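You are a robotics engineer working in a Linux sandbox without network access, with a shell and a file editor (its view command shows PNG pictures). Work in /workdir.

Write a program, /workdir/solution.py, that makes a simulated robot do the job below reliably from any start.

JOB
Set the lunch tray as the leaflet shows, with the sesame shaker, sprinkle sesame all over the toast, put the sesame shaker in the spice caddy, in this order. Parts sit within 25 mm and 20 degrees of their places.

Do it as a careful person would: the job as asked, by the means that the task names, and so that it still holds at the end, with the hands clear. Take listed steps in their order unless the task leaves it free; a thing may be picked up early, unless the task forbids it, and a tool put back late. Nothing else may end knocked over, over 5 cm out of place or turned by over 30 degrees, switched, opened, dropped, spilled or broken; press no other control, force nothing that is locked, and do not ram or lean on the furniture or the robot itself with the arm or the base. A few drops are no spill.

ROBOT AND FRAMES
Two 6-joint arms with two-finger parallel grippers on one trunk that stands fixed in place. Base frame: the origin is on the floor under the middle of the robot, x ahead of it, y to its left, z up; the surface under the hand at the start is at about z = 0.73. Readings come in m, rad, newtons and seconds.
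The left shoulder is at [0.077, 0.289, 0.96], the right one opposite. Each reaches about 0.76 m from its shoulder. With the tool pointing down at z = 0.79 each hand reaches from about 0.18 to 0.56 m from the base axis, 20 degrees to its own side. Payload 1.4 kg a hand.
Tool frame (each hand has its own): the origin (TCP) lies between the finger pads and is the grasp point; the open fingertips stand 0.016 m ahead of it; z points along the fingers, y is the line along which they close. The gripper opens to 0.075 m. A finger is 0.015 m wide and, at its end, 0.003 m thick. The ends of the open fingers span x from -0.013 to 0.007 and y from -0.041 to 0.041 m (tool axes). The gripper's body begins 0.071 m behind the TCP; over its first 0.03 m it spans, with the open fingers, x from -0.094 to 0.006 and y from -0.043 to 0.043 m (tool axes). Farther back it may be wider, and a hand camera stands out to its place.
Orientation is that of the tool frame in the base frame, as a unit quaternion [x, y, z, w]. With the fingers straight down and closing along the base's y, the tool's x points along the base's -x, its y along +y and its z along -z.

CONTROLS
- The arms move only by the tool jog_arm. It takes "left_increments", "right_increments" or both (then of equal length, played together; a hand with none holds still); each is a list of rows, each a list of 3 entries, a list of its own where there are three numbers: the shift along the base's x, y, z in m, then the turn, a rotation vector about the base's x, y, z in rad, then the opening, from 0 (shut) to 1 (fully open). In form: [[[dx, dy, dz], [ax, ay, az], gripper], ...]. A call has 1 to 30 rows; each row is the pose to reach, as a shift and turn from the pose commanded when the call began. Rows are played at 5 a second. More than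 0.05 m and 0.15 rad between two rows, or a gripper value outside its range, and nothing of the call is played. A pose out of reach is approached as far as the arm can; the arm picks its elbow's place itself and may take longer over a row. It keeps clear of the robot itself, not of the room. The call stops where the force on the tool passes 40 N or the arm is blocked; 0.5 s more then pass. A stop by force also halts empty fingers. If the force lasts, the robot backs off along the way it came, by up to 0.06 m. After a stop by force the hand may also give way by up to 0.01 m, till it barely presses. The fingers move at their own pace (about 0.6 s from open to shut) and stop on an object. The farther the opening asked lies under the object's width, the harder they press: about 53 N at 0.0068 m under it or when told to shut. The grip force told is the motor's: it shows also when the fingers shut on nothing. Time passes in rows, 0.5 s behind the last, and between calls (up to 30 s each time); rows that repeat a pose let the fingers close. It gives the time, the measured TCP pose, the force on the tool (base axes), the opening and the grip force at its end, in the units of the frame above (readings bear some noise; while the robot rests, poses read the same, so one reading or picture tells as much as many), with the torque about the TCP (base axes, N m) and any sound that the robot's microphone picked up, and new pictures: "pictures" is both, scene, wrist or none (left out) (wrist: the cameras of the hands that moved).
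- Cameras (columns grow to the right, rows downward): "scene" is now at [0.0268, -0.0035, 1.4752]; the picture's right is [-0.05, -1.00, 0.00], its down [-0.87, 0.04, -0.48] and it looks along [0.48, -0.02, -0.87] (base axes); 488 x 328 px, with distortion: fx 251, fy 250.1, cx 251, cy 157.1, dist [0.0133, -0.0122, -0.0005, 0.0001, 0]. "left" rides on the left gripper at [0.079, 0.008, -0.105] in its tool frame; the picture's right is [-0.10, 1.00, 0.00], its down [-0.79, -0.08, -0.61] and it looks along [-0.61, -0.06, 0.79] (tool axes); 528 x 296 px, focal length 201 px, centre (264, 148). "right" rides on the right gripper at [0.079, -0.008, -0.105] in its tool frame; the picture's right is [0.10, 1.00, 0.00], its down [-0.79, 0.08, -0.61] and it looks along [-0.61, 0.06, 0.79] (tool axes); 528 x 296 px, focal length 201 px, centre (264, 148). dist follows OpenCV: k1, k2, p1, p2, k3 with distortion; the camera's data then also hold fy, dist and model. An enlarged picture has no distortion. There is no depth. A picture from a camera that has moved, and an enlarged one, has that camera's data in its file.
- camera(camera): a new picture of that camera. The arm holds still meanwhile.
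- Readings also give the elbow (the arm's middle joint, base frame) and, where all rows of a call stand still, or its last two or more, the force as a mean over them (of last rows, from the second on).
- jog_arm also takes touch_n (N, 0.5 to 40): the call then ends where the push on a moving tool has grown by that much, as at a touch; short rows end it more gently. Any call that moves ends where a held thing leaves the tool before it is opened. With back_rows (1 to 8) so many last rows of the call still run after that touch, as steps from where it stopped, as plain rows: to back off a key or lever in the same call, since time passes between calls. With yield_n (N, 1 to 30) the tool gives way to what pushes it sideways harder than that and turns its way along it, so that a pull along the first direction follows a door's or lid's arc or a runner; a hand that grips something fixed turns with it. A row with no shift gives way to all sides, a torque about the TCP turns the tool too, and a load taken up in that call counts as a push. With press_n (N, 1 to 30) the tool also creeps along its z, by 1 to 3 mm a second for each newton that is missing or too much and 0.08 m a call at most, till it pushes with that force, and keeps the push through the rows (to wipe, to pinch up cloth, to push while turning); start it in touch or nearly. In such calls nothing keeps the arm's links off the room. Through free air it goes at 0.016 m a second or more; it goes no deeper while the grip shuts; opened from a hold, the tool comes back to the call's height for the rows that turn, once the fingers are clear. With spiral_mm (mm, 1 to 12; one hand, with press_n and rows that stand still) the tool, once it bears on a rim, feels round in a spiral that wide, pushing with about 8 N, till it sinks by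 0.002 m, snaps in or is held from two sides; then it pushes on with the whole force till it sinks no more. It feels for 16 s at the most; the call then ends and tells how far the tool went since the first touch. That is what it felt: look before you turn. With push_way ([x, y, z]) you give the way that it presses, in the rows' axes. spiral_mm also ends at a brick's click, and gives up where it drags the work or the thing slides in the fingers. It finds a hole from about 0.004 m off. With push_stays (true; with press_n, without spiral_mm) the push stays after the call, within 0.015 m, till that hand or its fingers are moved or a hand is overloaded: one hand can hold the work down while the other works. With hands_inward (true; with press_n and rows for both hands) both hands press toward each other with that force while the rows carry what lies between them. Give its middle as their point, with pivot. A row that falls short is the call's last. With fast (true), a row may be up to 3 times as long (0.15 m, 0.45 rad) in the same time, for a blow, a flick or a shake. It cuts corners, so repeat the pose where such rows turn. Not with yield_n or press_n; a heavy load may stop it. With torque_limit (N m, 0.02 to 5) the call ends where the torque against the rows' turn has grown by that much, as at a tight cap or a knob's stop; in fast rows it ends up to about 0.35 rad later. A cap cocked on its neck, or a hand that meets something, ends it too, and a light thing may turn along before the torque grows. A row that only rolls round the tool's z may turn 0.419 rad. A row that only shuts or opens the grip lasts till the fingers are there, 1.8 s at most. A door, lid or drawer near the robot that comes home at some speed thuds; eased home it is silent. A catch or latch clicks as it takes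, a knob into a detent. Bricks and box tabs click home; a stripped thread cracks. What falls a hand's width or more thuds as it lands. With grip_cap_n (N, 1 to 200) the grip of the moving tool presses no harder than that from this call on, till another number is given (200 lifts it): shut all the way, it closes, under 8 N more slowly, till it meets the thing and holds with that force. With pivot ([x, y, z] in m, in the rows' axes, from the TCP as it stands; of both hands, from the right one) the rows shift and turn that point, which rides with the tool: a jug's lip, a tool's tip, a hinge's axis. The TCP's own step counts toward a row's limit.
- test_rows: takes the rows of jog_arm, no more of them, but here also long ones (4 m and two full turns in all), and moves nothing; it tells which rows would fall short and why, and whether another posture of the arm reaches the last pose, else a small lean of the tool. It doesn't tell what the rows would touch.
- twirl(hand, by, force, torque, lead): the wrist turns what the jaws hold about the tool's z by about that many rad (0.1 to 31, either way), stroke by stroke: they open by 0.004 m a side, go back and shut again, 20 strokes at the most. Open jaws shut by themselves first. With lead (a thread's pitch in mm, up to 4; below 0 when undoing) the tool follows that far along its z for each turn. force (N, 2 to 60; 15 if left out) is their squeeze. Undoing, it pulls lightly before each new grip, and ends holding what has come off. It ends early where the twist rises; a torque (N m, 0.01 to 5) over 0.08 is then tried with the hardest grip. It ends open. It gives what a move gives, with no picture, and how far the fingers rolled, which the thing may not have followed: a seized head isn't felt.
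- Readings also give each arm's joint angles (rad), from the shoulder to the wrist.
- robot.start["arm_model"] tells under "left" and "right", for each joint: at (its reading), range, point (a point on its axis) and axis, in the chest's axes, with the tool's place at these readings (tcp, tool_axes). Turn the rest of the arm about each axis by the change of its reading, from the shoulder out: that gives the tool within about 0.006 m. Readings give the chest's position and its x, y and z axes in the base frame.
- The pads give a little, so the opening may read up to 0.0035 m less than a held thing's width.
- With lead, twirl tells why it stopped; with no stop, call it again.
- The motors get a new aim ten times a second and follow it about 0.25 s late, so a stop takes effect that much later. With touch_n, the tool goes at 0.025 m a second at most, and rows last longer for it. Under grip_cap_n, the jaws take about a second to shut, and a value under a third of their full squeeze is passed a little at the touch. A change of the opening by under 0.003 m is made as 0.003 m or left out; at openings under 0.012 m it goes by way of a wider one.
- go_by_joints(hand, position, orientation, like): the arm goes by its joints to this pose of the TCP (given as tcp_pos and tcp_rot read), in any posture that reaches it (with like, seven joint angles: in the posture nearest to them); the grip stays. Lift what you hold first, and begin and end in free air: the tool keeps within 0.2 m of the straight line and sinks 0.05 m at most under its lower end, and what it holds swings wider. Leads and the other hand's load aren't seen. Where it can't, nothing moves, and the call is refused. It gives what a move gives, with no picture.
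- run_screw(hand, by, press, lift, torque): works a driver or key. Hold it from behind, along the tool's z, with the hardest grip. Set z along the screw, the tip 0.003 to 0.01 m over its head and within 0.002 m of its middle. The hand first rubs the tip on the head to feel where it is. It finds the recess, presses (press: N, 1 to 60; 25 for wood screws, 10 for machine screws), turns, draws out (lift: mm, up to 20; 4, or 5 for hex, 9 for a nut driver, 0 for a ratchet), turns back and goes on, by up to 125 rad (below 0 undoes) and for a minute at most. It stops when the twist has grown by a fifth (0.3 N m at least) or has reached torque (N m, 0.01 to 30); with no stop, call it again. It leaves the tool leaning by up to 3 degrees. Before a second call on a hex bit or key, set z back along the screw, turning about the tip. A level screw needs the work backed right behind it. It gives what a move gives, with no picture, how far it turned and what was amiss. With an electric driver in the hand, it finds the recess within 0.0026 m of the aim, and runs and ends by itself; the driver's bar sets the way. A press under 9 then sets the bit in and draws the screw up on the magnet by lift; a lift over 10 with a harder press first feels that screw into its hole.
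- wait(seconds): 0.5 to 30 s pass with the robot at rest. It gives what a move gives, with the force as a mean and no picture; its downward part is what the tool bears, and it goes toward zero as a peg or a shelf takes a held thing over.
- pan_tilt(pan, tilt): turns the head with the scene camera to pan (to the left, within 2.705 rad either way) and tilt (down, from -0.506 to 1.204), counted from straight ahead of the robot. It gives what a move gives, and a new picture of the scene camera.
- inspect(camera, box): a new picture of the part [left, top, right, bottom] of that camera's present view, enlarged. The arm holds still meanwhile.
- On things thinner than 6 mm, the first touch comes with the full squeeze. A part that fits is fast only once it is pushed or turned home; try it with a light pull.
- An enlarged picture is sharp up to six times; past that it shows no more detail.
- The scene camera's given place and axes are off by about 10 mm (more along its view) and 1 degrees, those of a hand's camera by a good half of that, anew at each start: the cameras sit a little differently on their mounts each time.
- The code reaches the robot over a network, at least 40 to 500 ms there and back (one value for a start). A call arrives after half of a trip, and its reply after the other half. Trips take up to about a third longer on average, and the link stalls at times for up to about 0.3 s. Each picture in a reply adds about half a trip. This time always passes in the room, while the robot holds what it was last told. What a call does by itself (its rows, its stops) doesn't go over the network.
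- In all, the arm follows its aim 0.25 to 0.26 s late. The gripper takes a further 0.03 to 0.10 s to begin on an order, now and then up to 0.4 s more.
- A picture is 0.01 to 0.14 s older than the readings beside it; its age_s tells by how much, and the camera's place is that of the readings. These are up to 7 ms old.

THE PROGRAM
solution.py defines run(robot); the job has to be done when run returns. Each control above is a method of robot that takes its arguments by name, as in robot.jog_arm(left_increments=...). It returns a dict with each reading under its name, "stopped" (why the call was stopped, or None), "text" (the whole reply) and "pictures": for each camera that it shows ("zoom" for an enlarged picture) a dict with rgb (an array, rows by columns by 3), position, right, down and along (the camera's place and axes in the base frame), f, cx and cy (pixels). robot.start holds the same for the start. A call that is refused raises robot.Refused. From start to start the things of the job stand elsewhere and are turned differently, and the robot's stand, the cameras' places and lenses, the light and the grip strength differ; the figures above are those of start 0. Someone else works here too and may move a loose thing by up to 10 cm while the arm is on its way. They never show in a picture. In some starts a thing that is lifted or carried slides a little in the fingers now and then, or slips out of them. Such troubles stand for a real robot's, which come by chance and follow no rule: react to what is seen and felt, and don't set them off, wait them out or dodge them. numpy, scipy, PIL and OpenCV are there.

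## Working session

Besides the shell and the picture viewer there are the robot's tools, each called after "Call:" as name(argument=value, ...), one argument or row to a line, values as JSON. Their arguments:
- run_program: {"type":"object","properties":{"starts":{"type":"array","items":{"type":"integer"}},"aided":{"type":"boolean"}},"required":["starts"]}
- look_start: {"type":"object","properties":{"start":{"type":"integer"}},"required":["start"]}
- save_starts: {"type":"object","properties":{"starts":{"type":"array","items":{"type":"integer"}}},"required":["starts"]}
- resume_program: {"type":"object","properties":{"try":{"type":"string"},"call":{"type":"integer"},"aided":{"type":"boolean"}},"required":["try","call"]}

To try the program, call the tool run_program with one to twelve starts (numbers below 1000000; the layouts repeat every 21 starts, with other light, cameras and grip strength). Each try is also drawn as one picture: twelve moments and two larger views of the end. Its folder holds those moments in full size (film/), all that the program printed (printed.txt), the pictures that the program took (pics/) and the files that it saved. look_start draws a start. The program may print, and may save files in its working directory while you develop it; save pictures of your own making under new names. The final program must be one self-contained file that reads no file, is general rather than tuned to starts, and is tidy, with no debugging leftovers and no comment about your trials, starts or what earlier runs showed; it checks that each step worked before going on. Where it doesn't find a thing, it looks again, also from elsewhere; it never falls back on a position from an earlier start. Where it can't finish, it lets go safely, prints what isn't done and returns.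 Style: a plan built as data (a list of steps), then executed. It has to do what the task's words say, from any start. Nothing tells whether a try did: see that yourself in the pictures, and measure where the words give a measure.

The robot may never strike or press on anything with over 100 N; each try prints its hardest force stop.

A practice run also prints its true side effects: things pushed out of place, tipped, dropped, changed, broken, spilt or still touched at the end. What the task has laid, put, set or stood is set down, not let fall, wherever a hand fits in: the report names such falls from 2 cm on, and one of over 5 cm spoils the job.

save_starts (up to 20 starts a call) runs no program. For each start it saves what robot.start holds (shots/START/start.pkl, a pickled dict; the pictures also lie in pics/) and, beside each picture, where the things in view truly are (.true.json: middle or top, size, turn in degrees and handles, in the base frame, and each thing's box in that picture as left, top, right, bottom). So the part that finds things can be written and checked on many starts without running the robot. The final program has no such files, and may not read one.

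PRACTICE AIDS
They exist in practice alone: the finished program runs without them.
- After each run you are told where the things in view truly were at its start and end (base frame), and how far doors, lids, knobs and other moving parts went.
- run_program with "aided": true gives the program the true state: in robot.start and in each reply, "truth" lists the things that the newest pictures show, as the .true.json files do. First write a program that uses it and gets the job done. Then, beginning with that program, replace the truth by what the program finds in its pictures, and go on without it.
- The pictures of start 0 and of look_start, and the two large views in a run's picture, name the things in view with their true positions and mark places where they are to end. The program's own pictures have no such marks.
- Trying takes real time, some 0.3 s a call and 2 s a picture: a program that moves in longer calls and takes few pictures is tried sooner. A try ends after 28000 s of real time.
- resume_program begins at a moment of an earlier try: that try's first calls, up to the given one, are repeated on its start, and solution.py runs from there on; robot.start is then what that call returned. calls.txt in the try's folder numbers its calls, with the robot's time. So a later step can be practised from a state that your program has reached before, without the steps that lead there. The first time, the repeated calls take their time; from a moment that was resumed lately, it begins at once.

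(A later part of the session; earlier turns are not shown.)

View /tmp/b.png

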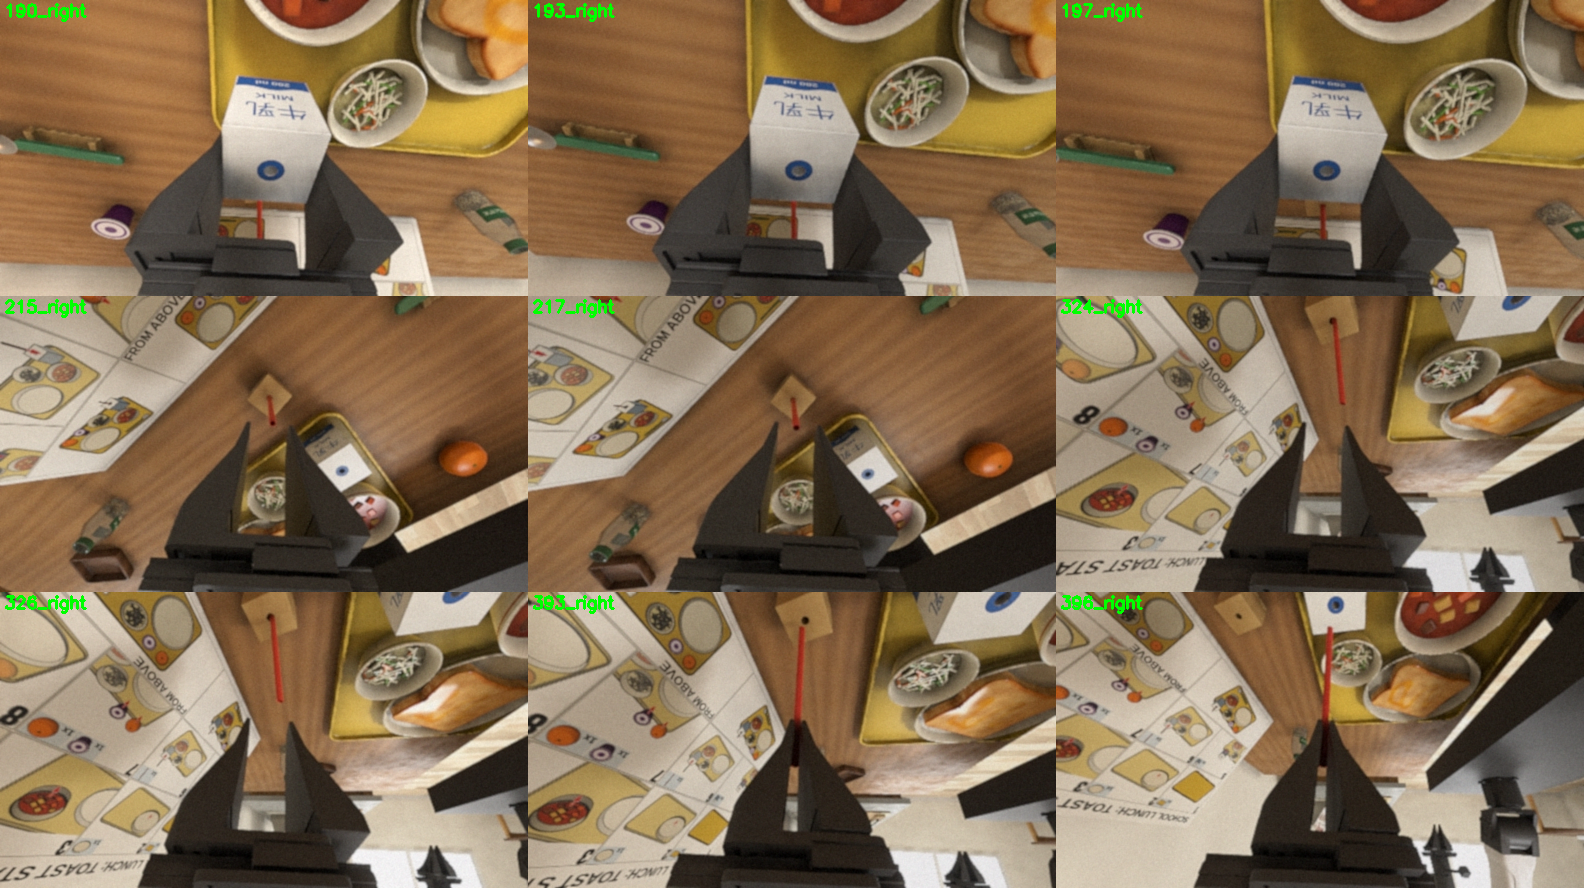

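View /workdir/runs/076_start194/film.png

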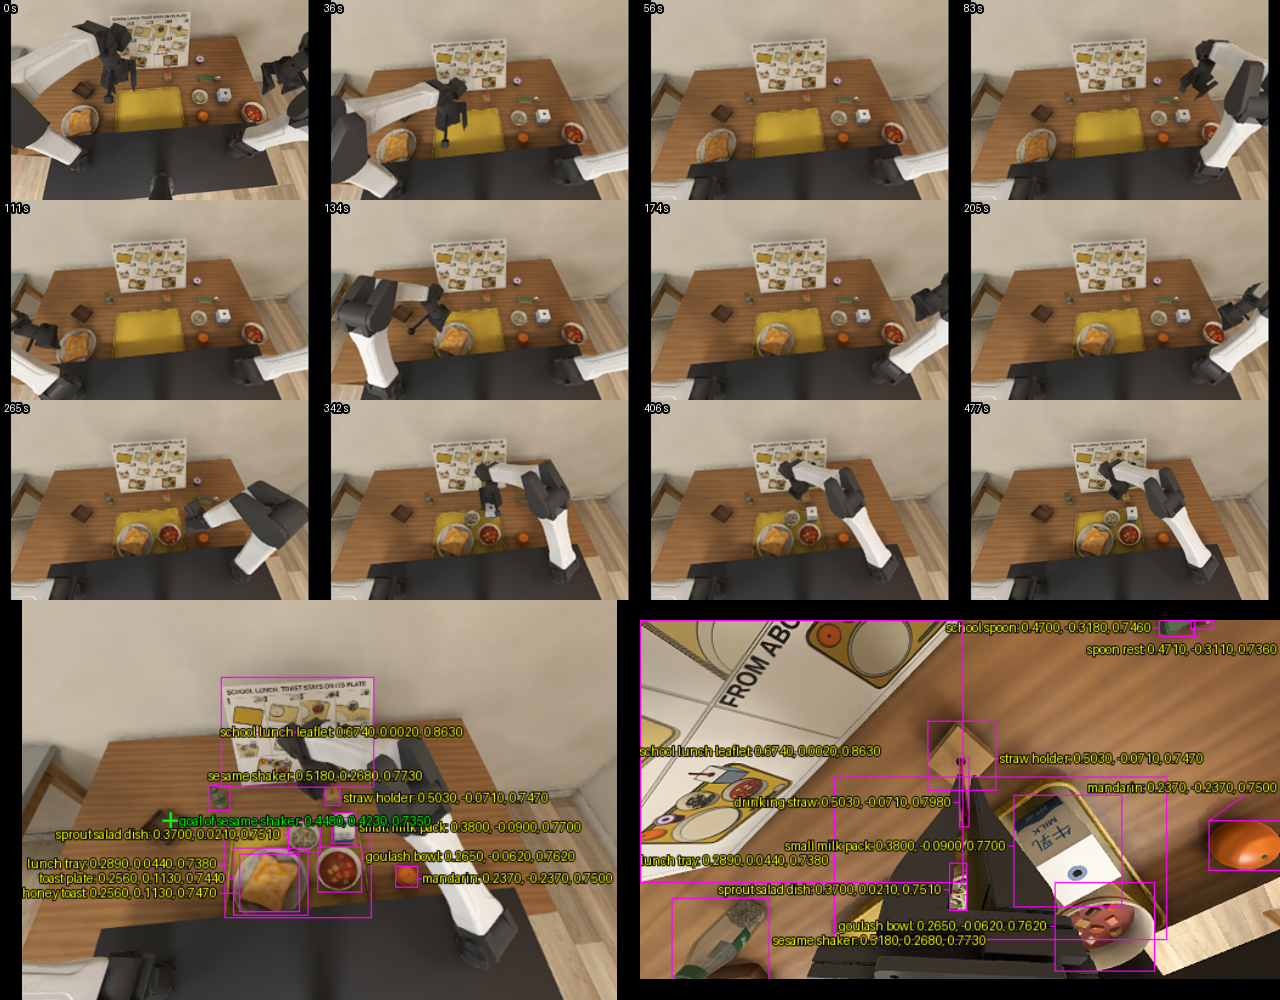

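```bash
cd /workdir; wc -l src/*.py; cat tools/build.sh; cat src/b_things.py; cat src/h_job.py
```

```text
   148 src/a_base.py
   236 src/b_things.py
   360 src/c_vision.py
    94 src/d_arm.py
   178 src/e_motion.py
   458 src/f_plan.py
   299 src/g_world.py
   485 src/h_job.py
  2258 total
#!/bin/bash
# usage: build.sh [extra dev file ...]  -> solution.py
cd /workdir; cat src/*.py "$@" > solution.py; python3 -m py_compile solution.py && wc -l solution.py

# ---------------------------------------------------------------- the things

TRAY_FLOOR = 0.004
CADDY_FLOOR = 0.005
HANDLE_X = -0.020
MILK_TOP = 0.072
STRAW_RADIUS = 0.0028
SEAT = 0.003


class Shape:
    """What a thing looks like, in its own frame (origin under its middle).

    outlines: (colour, points) whose convex hull is seen as an edge of that colour.
    probes:   (colour, weight, points at one height) that tell it from everything else.
    period:   the turn after which it looks the same; None for round things.
    body:     points round all of it, where its outlines leave something out.
    """

    def __init__(self, outlines, probes, period=None, needs=0.5, hides=True, body=None):
        self.outlines, self.probes, self.period, self.needs, self.hides = outlines, probes, period, needs, hides
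        self.points = np.vstack([points for _, points in outlines]) if body is None else body


def disc(radius, z):
    return lathe(*[(r, z) for r in np.linspace(0.2, 1, 5) * radius])


def line(x0, x1, y, z):
    return grid(np.linspace(x0, x1, 40), np.atleast_1d(y), [z])


def carton(top):
    return np.vstack([oblong(0.027, 0.027, 0.001, z) for z in (0.0, top)])


BOTTLE = lathe((0.021, 0.0), (0.021, 0.053), (0.0118, 0.078), (0.0118, 0.086))
COLLAR = lathe((0.0118, 0.078), (0.0118, 0.086))
CUP = lathe((0.026, 0.0335), (0.018, 0.0))
TUBE = lathe((STRAW_RADIUS, 0.0), (STRAW_RADIUS, 0.125))

SHAPES = {
    "tray": Shape(
        [("yellow", np.vstack([oblong(0.180, 0.140, 0.028, 0.016), oblong(0.178, 0.138, 0.026, 0.0)]))],
        [("yellow", 1.0, oblong(0.174, 0.134, 0.02, 0.016)), ("yellow", -1.0, oblong(0.190, 0.150, 0.03, 0.016))],
        np.pi, needs=0.4, hides=False),
    "leaflet": Shape(
        [("pale", np.vstack([grid([-0.21, 0.21], [0.0], [0.0]), grid([-0.21, 0.21], [0.12], [0.265])]))],
        [("pale", 0.5, line(-0.2, 0.2, 0.008, 0.0)), ("pale", -0.5, line(-0.2, 0.2, -0.008, 0.0)),
         ("pale", 0.5, grid([-0.203, 0.203], [0.02], [0.044])), ("pale", -0.5, grid([-0.218, 0.218], [0.02], [0.044])),
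         ("pale", -0.6, grid([-0.235, 0.235], np.linspace(0.01, 0.07, 7), [0.0]))],
        2 * np.pi),
    "plate": Shape(
        [("pale", lathe((0.094, 0.020), (0.0933, 0.017)))],
        [("pale", 1.0, circle(0.090, 0.020)), ("pale", -1.0, circle(0.104, 0.012))], needs=0.45),
    "toast": Shape(
        [("crumb", oblong(0.061, 0.056, 0.012, 0.020))],
        [("pale", -1.0, oblong(0.056, 0.051, 0.008, 0.020)), ("pale", 1.0, oblong(0.067, 0.062, 0.040, 0.018))],
        np.pi, needs=0.3, hides=False),
    "bowl": Shape(
        [("pale", lathe((0.056, 0.057), (0.049, 0.020), (0.032, 0.0)))],
        [("pale", 0.5, circle(0.054, 0.057)), ("red", 0.5, disc(0.036, 0.042)), ("pale", -0.5, circle(0.066, 0.05))]),
    "salad": Shape(
        [("pale", lathe((0.044, 0.035), (0.0345, 0.005)))],
        [("pale", 1.0, circle(0.041, 0.035)), ("pale", -0.8, circle(0.053, 0.03)), ("red", -1.0, disc(0.03, 0.035)),
         ("blue", -3.0, disc(0.035, 0.035))]),
    "milk": Shape(
        [("carton", carton(MILK_TOP)), ("blue", circle(0.008, 0.072))],
        [("blue", 0.6, circle(0.006, 0.072)), ("blue", -2.0, lathe((0.012, 0.072), (0.018, 0.072))),
         ("pale", 0.2, circle(0.014, 0.072)), ("pale", 0.3, oblong(0.024, 0.024, 0.001, 0.072)),
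         ("pale", -0.3, oblong(0.031, 0.031, 0.001, 0.072))],
        np.pi / 2),
    "mandarin": Shape(
        [("orange", lathe((0.012, 0.039), (0.0205, 0.0353), (0.0246, 0.0295), (0.027, 0.020), (0.0246, 0.0105),
                          (0.0205, 0.0047), (0.012, 0.0)))],
        [("orange", 1.0, lathe((0.015, 0.022), (0.021, 0.022))), ("orange", -1.0, circle(0.036, 0.022))]),
    "jelly": Shape(
        [("cup", CUP), ("purple", circle(0.0085, 0.0335))],
        [("purple", 0.4, disc(0.006, 0.034)), ("pale", 0.3, circle(0.013, 0.034)),
         ("purple", -0.3, circle(0.013, 0.034)), ("purple", 0.3, circle(0.0195, 0.034))]),
    "spoon": Shape(
        [("green", np.vstack([oblong(0.0545, 0.006, 0.004, z, HANDLE_X) for z in (0.001, 0.007)])),
         ("pale", circle(0.016, 0.007) * [1.25, 1, 1] + [0.0555, 0, 0])],
        [("green", 0.7, line(-0.07, 0.03, 0.0, 0.005)), ("green", -0.7, line(-0.07, 0.03, [-0.014, 0.014], 0.005)),
         ("pale", 0.3, disc(0.012, 0.005) + [0.056, 0, 0])],
        2 * np.pi, hides=False),
    "straw": Shape(
        [("red", TUBE)],
        [probe for z in (0.036, 0.046, 0.07, 0.09, 0.112, 0.121)
         for probe in (("red", 1 / 6, circle(0.0005, z)), ("red", -1 / 6, circle(0.011, z)))]
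        + [("red", -0.2, circle(0.0005, z)) for z in (0.012, 0.022, 0.132, 0.14)],
        needs=0.4),
    "shaker": Shape(
        [("collar", COLLAR)],
        [("moss", 1.0, circle(0.0108, 0.082)), ("moss", -1.2, circle(0.019, 0.084)),
         ("moss", -0.7, circle(0.003, 0.085))],
        needs=0.35, body=BOTTLE),
    "caddy": Shape(
        [("walnut", np.vstack([oblong(0.050, 0.040, 0.006, z) for z in (0.0, 0.021)]))],
        [("walnut", 0.8, oblong(0.046, 0.036, 0.006, 0.012)), ("walnut", 0.2, oblong(0.030, 0.022, 0.006, 0.012)),
         ("walnut", -1.0, oblong(0.058, 0.048, 0.010, 0.012))],
        np.pi, needs=0.4),
}


class Solid(NamedTuple):
    """An upright prism with rounded corners, in its thing's frame; with a wall, only its rim."""
    half_x: float
    half_y: float
    corner: float
    top: float
    wall: float = 0.0
    x: float = 0.0
    y: float = 0.0


def cylinder(radius, top):
    return [Solid(radius, radius, radius, top)]


SOLIDS = {
    "tray": [Solid(0.180, 0.140, 0.028, TRAY_FLOOR), Solid(0.180, 0.140, 0.028, 0.016, wall=0.007)],
    "leaflet": [Solid(0.215, 0.1, 0.0, 0.09 * (k + 1), y=0.095 + 0.02 * k) for k in range(3)],
    "plate": cylinder(0.094, 0.020),
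    "toast": [Solid(0.063, 0.060, 0.012, 0.022)],
    "bowl": cylinder(0.056, 0.057),
    "salad": cylinder(0.044, 0.036),
    "milk": [Solid(0.027, 0.027, 0.001, 0.072)],
    "mandarin": cylinder(0.027, 0.040),
    "jelly": cylinder(0.026, 0.034),
    "spoon": [Solid(0.0755, 0.007, 0.004, 0.008), Solid(0.020, 0.016, 0.016, 0.008, x=0.0555)],
    "rest": [Solid(0.006, 0.016, 0.0, 0.005, x=x) for x in (-0.040, 0.025)],
    "straw": cylinder(0.007, 0.125),
    "holder": cylinder(0.028, 0.030),
    "shaker": cylinder(0.021, 0.086),
    "caddy": [Solid(0.050, 0.040, 0.008, CADDY_FLOOR), Solid(0.050, 0.040, 0.008, 0.022, wall=0.006)],
    "robot": [Solid(0.16, 0.44, 0.0, 0.13)],
}


HULLS = {
    "straw": grid([0.0], [0.0], [0.0, 0.03, 0.06]),
    "shaker": np.vstack([circle(0.021, 0.0, 8), circle(0.021, 0.058, 8), circle(0.012, 0.086, 4)]),
}


class Hold(NamedTuple):
    """How a thing is gripped: at one of some points of its own frame, with the fingers closing along its y."""
    points: list
    depth: float            # how far the fingertips reach past that point
    width: float
    opening: float
    force: float
    spins: int              # the turns about its axis that leave it the same
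    flare: float = 0.0      # how far the gripped wall leans outward
    leans: tuple = (0.0,)   # how far the fingers may lean against the gripped faces
    askew: tuple = ((0, 0, 0),)  # turns by which the open fingers may miss the faces; shutting, they turn the thing
    speed: float = 0.03     # metres per row while it is carried
    sag: float = 0.08       # how far it may have tipped in the fingers since it was last seen
    slide: float = 0.012    # how much lower it may come to hang and still be held
    stray: float = 10.0     # what it costs per metre to grip away from the first point
    frail: bool = False     # whether the first touch of a shutting grip would crush it


HOLDS = {
    "tray": Hold([(x, 0.1375, 0.016) for x in np.array([0, -1, 1, -2, 2, -3, 3]) * 0.015], 0.008, 0.004, 0.018, 200, 2,
                 flare=0.12),
    "plate": Hold([(0, 0.0925, 0.020)], 0.012, 0.003, 0.020, 200, 36, flare=0.3, speed=0.02),
    "bowl": Hold([(0, 0.0545, 0.057)], 0.013, 0.003, 0.020, 200, 24, flare=0.19, speed=0.016),
    "salad": Hold([(0, 0.0415, 0.035)], 0.012, 0.003, 0.019, 200, 24, flare=0.3, speed=0.02,
                  askew=tuple((-lean, 0, 0) for lean in (0.0, 0.45, 0.6, 0.68, 0.75, 0.82))),
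    "milk": Hold([(0, 0, 0.050), (0.008, 0, 0.058), (-0.008, 0, 0.058)], 0.014, 0.054, 0.075, 8, 4, slide=0.034,
                 askew=((0, 0, 0), (0, 0, 0.22), (0, 0, -0.22)), stray=200.0),
    "mandarin": Hold([(0, 0, 0.021)], 0.011, 0.054, 0.072, 6, 24, slide=0.018),
    "jelly": Hold([(0, 0, 0.032)], 0.013, 0.052, 0.070, 6, 24, slide=0.018),
    "spoon": Hold([(x, 0, 0.004) for x in (-0.005, -0.018, -0.060)], 0.004, 0.012, 0.026, 25, 1, slide=0.024,
                  leans=tuple(np.linspace(-0.72, 0.72, 13))),
    "straw": Hold([(0, 0, 0.108), (0, 0, 0.094)], 0.012, 0.006, 0.026, 200, 24, slide=0.028, frail=True),
    "shaker": Hold([(0, 0, 0.052)], 0.014, 0.042, 0.066, 200, 24, sag=0.01, slide=0.034),
}


class Fall(NamedTuple):
    """A tall thing that may topple. Lying, it is handled as a thing of its own, whose x runs to the top."""
    radius: float
    length: float
    looks: list  # (colour, what a pixel counts without and with it, points whose convex hull shows it)
    grips: list  # where it may be taken, from its foot

    @property
    def lying(self):
        return frame([-self.length / 2, 0, self.radius], about(1, np.pi / 2))


FALLS = {
    "milk": Fall(0.027, MILK_TOP, [("carton", (-0.7, 1.0), carton(MILK_TOP)), ("blue", (-0.1, 0.7), carton(0.02))],
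                 [0.046, 0.036, 0.026]),
    "straw": Fall(0.003, 0.125, [("red", (-0.4, 1.0), TUBE)], [0.078, 0.072, 0.066, 0.098, 0.115]),
    "jelly": Fall(0.022, 0.034, [("cup", (-0.7, 1.0), CUP), ("pale", (-0.05, 0.7), circle(0.026, 0.0335))], [0.031]),
    "shaker": Fall(0.021, 0.086, [("glass", (-0.7, 1.0), BOTTLE), ("moss", (-0.2, 1.5), COLLAR)],
                   [0.050, 0.038, 0.026, 0.014]),
}


def fallen(name):
    return "fallen " + name


def describe_fallen(name, fall):
    """Enters a thing's lying form into the tables of shapes, solids and holds."""
    half, radius, hold = fall.length / 2, fall.radius, HOLDS[name]
    SHAPES[fallen(name)] = Shape([(colour, apply(fall.lying, points)) for colour, _, points in fall.looks], [],
                                 2 * np.pi, hides=False)
    SOLIDS[fallen(name)] = [Solid(half, radius, radius / 3, 2 * radius)]
    hold = hold._replace(points=[(x - half, 0, radius * height) for x in fall.grips for height in (1.0, 1.3)],
                         opening=min(hold.opening, hold.width + 0.018), spins=1, leans=(0.0, 0.3, -0.3), sag=0.05,
                         stray=10.0)
    if name == "straw":
        hold = hold._replace(points=hold.points[::2], depth=0.0045, opening=0.018, spins=2, leans=(0.0,))
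    HOLDS[fallen(name)] = hold


for item in FALLS.items():
    describe_fallen(*item)


def riders(name, poses):
    """What lies on the named thing or sticks in it."""
    return [rider for rider, carrier, within in (("toast", "plate", 0.05), ("straw", "milk", 0.028)) if carrier == name
            and rider in poses and name in poses and np.linalg.norm((poses[rider] - poses[name])[:2, 3]) < within]


def without(poses, name):
    """All things but one and its riders."""
    return {other: pose for other, pose in poses.items() if other not in (name, *riders(name, poses))}


# ---------------------------------------------------------------- handling things

def grasp(world, name, choice):
    """Comes down on a thing, looking on the way, and grips it."""
    arm, opening = choice.arm, HOLDS[name].opening

    def tool():
        return world.poses[name] @ choice.cock @ choice.grip

    def over():
        return standoff(name, world.poses[name], tool())

    stops = route(arm, arm.joints(over())[0], world.poses, opening)
    arm.opening = opening
    arm.follow(joint_line(*stops[:-1]))
    world.look(arm, name)
    arm.reach(over(), 0.03, 0.003)
    world.look(arm, name)
    arm.reach(over(), within=0.002)
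    world.taken.add(name)
    arm.reach(tool())
    close_on(arm, name)


def take(world, name, choice):
    """Grips a thing, lifts it clear and brings it upright."""
    grasp(world, name, choice)
    arm, start, others = choice.arm, world.poses[name] @ choice.cock, without(world.poses, name)
    arm.held, arm.grip = name, inverse(start) @ arm.tool
    rise = thing_rise(name, start[None], others)[0]
    hover(world, arm, lambda: shifted(start, max(rise, 0.012) * UP))
    if tilt_of(start) > ASKEW:
        level = righted(arm, name, arm.grip, world.poses[name], others)
        if level:
            arm.follow(level[1], 0.02)
            hover(world, arm, lambda: level[0])


def close_on(arm, name):
    """Grips a thing. The fingers land up to a millimetre off their aim, so a frail one is felt for, ever narrower."""
    hold = HOLDS[name]
    for opening in hold.width + np.linspace(0.0006, -0.0004, 40) if hold.frail else [0.0]:
        if hold.frail:
            arm.fingers(opening + 0.0035)
        arm.fingers(opening, hold.force)
        if arm.feels(name, 0.6) and not (hold.frail and arm.width > hold.width - 0.00025):
            return
        if arm.width < hold.width - 0.0009 and arm.squeeze < 0.2:
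            break
    arm.fingers(hold.opening)
    raise Trouble(f"the fingers didn't close on the {name}")


def hover(world, arm, goal, anchor=None):
    """Brings the held thing to a pose nearby, and corrects that till the camera sees it there and level."""
    points = thing_points(arm.held)
    for _ in range(4):
        arm.reach(goal() @ arm.grip, 0.008, 0.002)
        world.look(arm, anchor)
        if abs(apply(world.poses[arm.held], points) - apply(goal(), points)).max() < 0.004:
            return


def carry(world, arm, goal, tries=None):
    """Brings the held thing over a goal; returns the turn about its axis that suits there, or None if none does."""
    name, start = arm.held, upright(arm.tool @ inverse(arm.grip))
    others, spins = without(world.poses, name), spins_of(name)
    costs = grip_costs(arm, name, goal, release_pose(name, goal, spins @ arm.grip), release_width(name), others, 0.0)
    costs += [0.15 * abs(wrap(yaw_of(goal @ spin) - yaw_of(start))) for spin in spins]
    for k in np.argsort(costs)[:np.isfinite(costs).sum()][:tries]:
        if travel(world, arm, goal @ spins[k]):
            return spins[k]
    return None


def travel(world, arm, goal):
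    """Carries the held thing upright to just over a pose, if there is a way."""
    start = upright(arm.tool @ inverse(arm.grip))
    start[2, 3] = min(start[2, 3] - 0.012, TABLE + 0.03)
< truncated lines 331-392 >
...ld, name, goal, further=None):
    """The arm that holds a thing with a grip that suits its goal."""
    for _ in range(6):
        for arm in world.arms:
            if arm.held == name:
                return arm
        world.require(name)
        choice = choose_grip(world.arms, name, world.poses[name], goal(), world.poses, further)
        if choice is None:
            make_way(world, name, goal(), further)
        else:
            take(world, name, choice)
    raise Trouble(f"no grip for the {name}")


def make_way(world, name, goal, further):
    """Moves a thing to where a grip suits its goal, or else moves what leaves no room for the hand."""
    relay = choose_relay(world.arms, name, goal, world.poses, world.top, further) if name != "straw" else None
    if relay is not None:
        arm = fetch(world, name, lambda: relay)
        spin = carry(world, arm, relay)
        if spin is None:
            raise Trouble(f"no way to carry the {name}")
        set_down(world, arm, lambda: relay @ spin)
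    else:
        other = in_the_way(world.arms, name, goal, world.poses)
        if other is None:
            world.close_views(world.poses[name][:3, 3], [world.lens])  # the arm learns better how far it reaches there
            raise Trouble(f"no grip for the {name}")
        set_aside(world, fetch(world, other, lambda: None))
    world.survey()


def stand_up(world, name):
    """Takes a thing that lies, with the hand slanted over its top end, and turns it upright; returns the arm."""
    lying = FALLS[name].lying

    def slant(arm, grip):
        grip = inverse(lying) @ grip
        if name == "straw":
            return sight_cost(arm, grip)
        return 0.0 if apply(grip, BODY_CORNERS)[:, 2].min() > 0.006 and (grip @ arm.mount)[2, 3] > 0.036 else np.inf

    arm = fetch(world, fallen(name), lambda: None, slant)
    grip = max(inverse(lying) @ spins_of(fallen(name)) @ arm.grip, key=tilt_of)
    level = righted(arm, name, grip, arm.tool @ inverse(grip), without(world.poses, fallen(name)))
    if level is None:
        raise Trouble(f"no way to turn the {name} upright")
    world.forget(fallen(name))
    arm.held, arm.grip = name, grip
    arm.follow(level[1], 0.02)
    hover(world, arm, lambda: level[0])
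    world.missing.discard(name)
    return arm


def bring(world, step, further=None):
    """Holds a step's thing over its place; returns the arm and that place's pose as a function."""
    def goal():
        return world.poses[step.anchor] @ frame(step.place)

    for _ in range(2):
        arm = fetch(world, step.thing, goal, further)
        spin = carry(world, arm, goal())
        if spin is not None:
            return arm, lambda: goal() @ spin
        if step.thing != "straw":
            set_aside(world, arm)
            world.survey()
    raise Trouble(f"no way to carry the {step.thing}")


def set_thing(world, step):
    arm, goal = bring(world, step)
    set_down(world, arm, goal, step.anchor)


def stands(world, step):
    """Whether the latest pictures show a thing at its place."""
    if {step.thing, step.anchor} - (set(world.poses) - world.missing - set(world.held())):
        return False
    off = inverse(world.poses[step.anchor] @ frame(step.place)) @ world.poses[step.thing]
    period = SHAPES[step.thing].period
    return np.linalg.norm(off[:2, 3]) < 0.017 and (not period or abs(wrap(yaw_of(off), period)) < np.radians(13))


# ---------------------------------------------------------------- room at the tray's near edge

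NEAREST_PLACE = 0.225


def lack_of_room(world, step):
    """How much farther from the robot a place on the tray has to lie for a hand to fit in there."""
    return NEAREST_PLACE - apply(inverse(world.poses["robot"]) @ world.poses["tray"], step.place)[0]


def has_room(world, step):
    return "tray" in world.poses and lack_of_room(world, step) < 0.02


def slide_tray(world, step):
    """Pinches the tray's rim and drags it a little away from the robot."""
    tray, shift = world.poses["tray"], np.array([min(lack_of_room(world, step), 0.04), 0.0, 0.0])
    grips, costs = grips_for("tray")
    choices = [Choice(cost, arm, spin @ grip, frame()) for arm, spin in product(world.arms, spins_of("tray"))
               for grip, cost in zip(grips, costs + grip_costs(
                   arm, "tray", tray, tray @ spin @ grips, HOLDS["tray"].opening, without(world.poses, "tray")))]
    choice = min(choices, key=itemgetter(0))
    if not np.isfinite(choice.cost):
        raise Trouble("no grip for the tray")
    grasp(world, "tray", choice)
    try:
        choice.arm.reach(shifted(choice.arm.tool, shift), 0.005, 0.006)
    finally:
        let_go(world, choice.arm, "tray", shifted(world.poses["tray"], shift))


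# ---------------------------------------------------------------- the straw

PECK_DEPTH, PECK_GAIN, PECK_RISE, TEST_DEPTH = 0.004, 0.0006, 0.012, 0.012


def straw_end(world, arm):
    """Where an enlarged picture shows the straw to end on the milk's top, from the hole: toward the camera, across.

    Also returns those two directions, and the line of sight scaled to sink by 1.
    """
    view = world.hand_view(arm, arm.box_round(apply(world.poses["milk"], [0, 0, MILK_TOP]), 130))
    spreads = {"milk": looseness(0.003, 0.003, 0.003, 0.02)}
    poses, seen, _ = fit(view, {"milk": world.poses["milk"]}, spreads, reaches=(24, 16, 10, 6, 4, 3))
    hole = apply(poses["milk"], [0, 0, MILK_TOP])
    sight = hole - view.pose[:3, 3]
    toward = unit(-sight * [1, 1, 0])
    axes = np.array([toward, np.cross(UP, toward)])
    straw = cv2.morphologyEx(np.uint8(view.layer("rosy") > 0.5), cv2.MORPH_OPEN, np.ones((5, 5)))
    points = (view.on_level(np.argwhere(straw)[:, ::-1], hole[2]) - hole) @ axes.T
    points = points[np.linalg.norm(points, axis=1) < 0.024]
    if seen["milk"][0] < 0.3 or not len(points):
        raise Trouble("the straw and its hole aren't both seen")
    farthest = points[:, 0].max()
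    return np.array([farthest, points[points[:, 0] > farthest - 0.004, 1].mean()]), axes, sight / -sight[2]


def enter_hole(world, arm):
    """Pecks at the milk's top, aiming anew from where the tip came down, till the straw is in the hole.

    A tip that only seems to be in slides up in the fingers when it is pushed, and then leaves the hole with the
    hand's first step back. Returns how far the straw has slid in such tests.
    """
    tip = (arm.tool @ inverse(arm.grip))[:3, 3]
    end, axes, sight = straw_end(world, arm)
    shift = ([STRAW_RADIUS, 0] - end) @ axes + sight * (tip[2] - world.poses["milk"][2, 3] - MILK_TOP) - PECK_DEPTH * UP
    slid = 0.0
    while slid < 0.045:
        arm.creep(tip, (shift[2] + PECK_RISE) * UP, shift + PECK_RISE * UP, shift)
        end, axes, _ = straw_end(world, arm)
        shift, slid = 0.7 * ([STRAW_RADIUS, 0] - end) @ axes - PECK_GAIN * UP, slid + PECK_GAIN
        if np.all(abs(end - [0.0031, 0]) < [0.001, 0.0013]):
            back = 0.008 * UP + 0.005 * np.sign(end[1]) * axes[1]
            arm.creep(tip, -TEST_DEPTH * UP)
            arm.creep(tip, back[2] * UP, back)
            if np.all(abs(straw_end(world, arm)[0] - [0.0025, 0]) < 0.0022):
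                return slid
            shift, slid = shift - back, slid + TEST_DEPTH
    raise Trouble("the straw doesn't find the hole")


def stick_in(world, step):
    """Brings the straw over its hole and into it, and slides it to the bottom."""
    arm, goal = bring(world, step, sight_cost)
    if world.look(arm, step.anchor)["straw"][0] < 0.3 and arm.squeeze < 0.4:
        arm.held = None
        raise Slip("straw")
    hover(world, arm, lambda: shifted(goal(), (MILK_TOP - SEAT + 0.012) * UP), step.anchor)
    slid = enter_hole(world, arm)
    tool = goal() @ arm.grip
    room = apply(tool, finger_points(arm.width))[:, 2].min() - (world.poses["milk"][2, 3] + MILK_TOP + 0.008)
    arm.follow(joint_line(arm.q, arm.joints(shifted(tool, -min(slid, room) * UP))[0]), 0.006)
    let_go(world, arm, "straw", goal())


# ---------------------------------------------------------------- the sesame

ENOUGH_SEEDS, MOST_DOSES = 15, 16
PINCH = 24  # what a shake is to add to the counts
TIP_PER_SEED = np.radians(1 / 40)  # the emptier the shaker is, the farther it has to be tipped


def sits_firmly(world, arm, grip, anchor=None):
    """Whether a new look shows the shaker in the fingers as it sat before."""
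    share, _ = world.look(arm, anchor)["shaker"]
    moved = np.linalg.norm(gap(grip, arm.grip) * [1, 1, 1, 0.04, 0.04, 0.0])
    return share > 0.2 and moved < 0.005 and arm.feels("shaker", give=0.004)


def dose(world, arm, way, aims, tips):
    """Tips the shaker over the toast, shakes it once over each aim at that aim's tip, and sets it upright again."""
    grip = arm.grip
    shakers = tipped(world.poses["toast"], np.vstack([aims[0], aims]), [DRY_TIP, *tips], *way)
    shakers = cleared(arm, grip, shakers, world.poses)
    level = righted(arm, "shaker", grip, shakers[0], without(world.poses, "shaker"), upright(world.poses["shaker"]),
                    HOLDS["shaker"].slide)
    if not (level and travel(world, arm, shifted(level[0], -0.012 * UP))):
        raise Trouble("no way to carry the shaker to the toast")
    if not sits_firmly(world, arm, grip, "plate"):
        return
    world.doses += 1
    righting = level[1]
    try:
        arm.follow(joint_line(arm.q, *righting[::-1]), 0.03)
        for shaker in shakers[1:]:
            forth, back = arm.joints(np.array([shaker @ SHAKE, shaker]) @ arm.grip)[0]
            arm.follow(joint_line(arm.q, back), 0.015)
            arm.play([forth, back], fast=True)
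    finally:
        if arm.held:
            arm.follow(joint_line(arm.q, *righting[np.argmin(abs(righting - arm.q).sum(1)):]), 0.03)
    world.look(arm)


def count_seeds(world, arm):
    """Holds the shaker out of the way and counts the seeds round each of the toast's spots."""
    if hold_aside(world, arm) is None:
        raise Trouble("the shaker can't be held clear of the toast")
    return world.seed_counts()


def sprinkle(world, step):
    """Doses the toast's barest spots till none is bare, or till the shaker has slid and needs a new grip."""
    def stowed():
        return world.poses["shaker"] if "caddy" in world.missing else world.poses["caddy"] @ frame(CADDY_FLOOR * UP)

    if world.doses >= MOST_DOSES:
        raise Trouble("the shaker gives too little sesame")
    arm = fetch(world, "shaker", stowed, lambda arm, grip: choose_pour(arm, grip, world.poses)[0])
    grip, counts, tip = arm.grip, count_seeds(world, arm), FIRST_TIP
    while counts.min() < ENOUGH_SEEDS and world.doses < MOST_DOSES and sits_firmly(world, arm, grip):
        spots = np.argsort(np.maximum(counts, 2), kind="stable")[:min(np.sum(counts < ENOUGH_SEEDS), 4)]
        tips = tip + (max(counts.sum(), 0) + PINCH * np.arange(len(spots))) * TIP_PER_SEED
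        way, most = farthest_pour(arm, world.poses, tips[-1])
        if most < tips[0] - np.radians(2):
            break
        dose(world, arm, way, AIMS[spots], np.minimum(tips, most))
        before, counts = counts, count_seeds(world, arm)
        tip += np.radians(np.interp(np.sum(counts - before) / len(spots), [0, PINCH, 3 * PINCH], [4, 0, -4]))
    world.sprinkled = counts.min() >= ENOUGH_SEEDS * 0.6
    if not world.sprinkled:
        set_aside(world, arm)


def is_sprinkled(world, step):
    return world.sprinkled


# ---------------------------------------------------------------- the job

class Step(NamedTuple):
    """What is done with a thing, how the result is checked, and its place in the frame of an anchor."""
    act: Callable
    is_done: Callable
    thing: str
    anchor: str
    place: tuple = (0.0, 0.0, 0.0)


# The tray's x points to the leaflet's right, its y to the leaflet's top.
LEAFLET = [
    Step(set_thing, stands, "plate", "tray", (-0.072, -0.031, TRAY_FLOOR)),
    Step(set_thing, stands, "bowl", "tray", (0.106, -0.025, TRAY_FLOOR)),
    Step(set_thing, stands, "salad", "tray", (0.025, 0.082, TRAY_FLOOR)),
    Step(set_thing, stands, "milk", "tray", (0.135, 0.089, TRAY_FLOOR)),
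    Step(stick_in, stands, "straw", "milk", (0.0, 0.0, SEAT)),
    Step(set_thing, stands, "mandarin", "tray", (-0.134, 0.097, TRAY_FLOOR)),
    Step(set_thing, stands, "jelly", "tray", (-0.062, 0.099, TRAY_FLOOR)),
    Step(slide_tray, has_room, "tray", "robot", (0.086, -0.107, TRAY_FLOOR)),
    Step(set_thing, stands, "spoon", "tray", (0.086, -0.107, TRAY_FLOOR)),
]
# The leaflet is gone through twice: what had no room in its turn may have some once the rest is laid.
PLAN = 2 * LEAFLET + [
    Step(sprinkle, is_sprinkled, "shaker", "toast"),
    Step(set_thing, stands, "shaker", "caddy", (0.0, 0.0, CADDY_FLOOR)),
]
TRIES = 8
REGRIP_AT = (5, 2)  # with so many tries left, a thing that is still in the hand is taken anew


def work(world, step):
    """Does a step, after putting down what it doesn't need and setting its thing up if that has toppled."""
    for arm in world.arms:
        if arm.held not in (None, step.thing):
            set_aside(world, arm)
            world.survey()
    if fallen(step.thing) in world.poses:
        arm = stand_up(world, step.thing)
        if step.thing != "straw":
            set_aside(world, arm)
            world.survey()
    world.require(step.anchor)
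    if not world.held():
        world.require(step.thing)
    if not step.is_done(world, step):
        step.act(world, step)


def recover(world, arm, regrip):
    """Clears the view after a failed try; what the hand holds is kept, unless a new grip is called for."""
    if regrip or not arm.feels(arm.held) or hold_aside(world, arm) is None:
        set_aside(world, arm)


def attempt(action, world, *arguments):
    """Runs an action and tells whether it went through."""
    try:
        action(world, *arguments)
    except Exception as trouble:
        print(f"{type(trouble).__name__}: {trouble}")
        if isinstance(trouble, Slip):
            world.forget(*trouble.args)
        return False
    return True


def run(robot):
    """Does the first step whose result isn't seen, and looks again, till all are done or out of tries."""
    world, tries = World(robot), [TRIES] * len(PLAN)
    while True:
        attempt(World.survey, world)
        left = [k for k, step in enumerate(PLAN) if not step.is_done(world, step)]
        k = next((k for k in left if tries[k]), None)
        if k is None:
            break
        tries[k] -= 1
        if not attempt(work, world, PLAN[k]):
            for arm in world.arms:
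                if arm.held:
                    attempt(recover, world, arm, tries[k] in REGRIP_AT)
            if not world.held():
                world.missing.add(PLAN[k].thing)
    for arm in world.arms:
        if not arm.held or attempt(set_aside, world, arm):
            attempt(World.park, world, arm)
    for step in dict.fromkeys(PLAN[k] for k in left):
        print(f"Not done: {step.act.__name__} {step.thing}, {step.anchor}")
```

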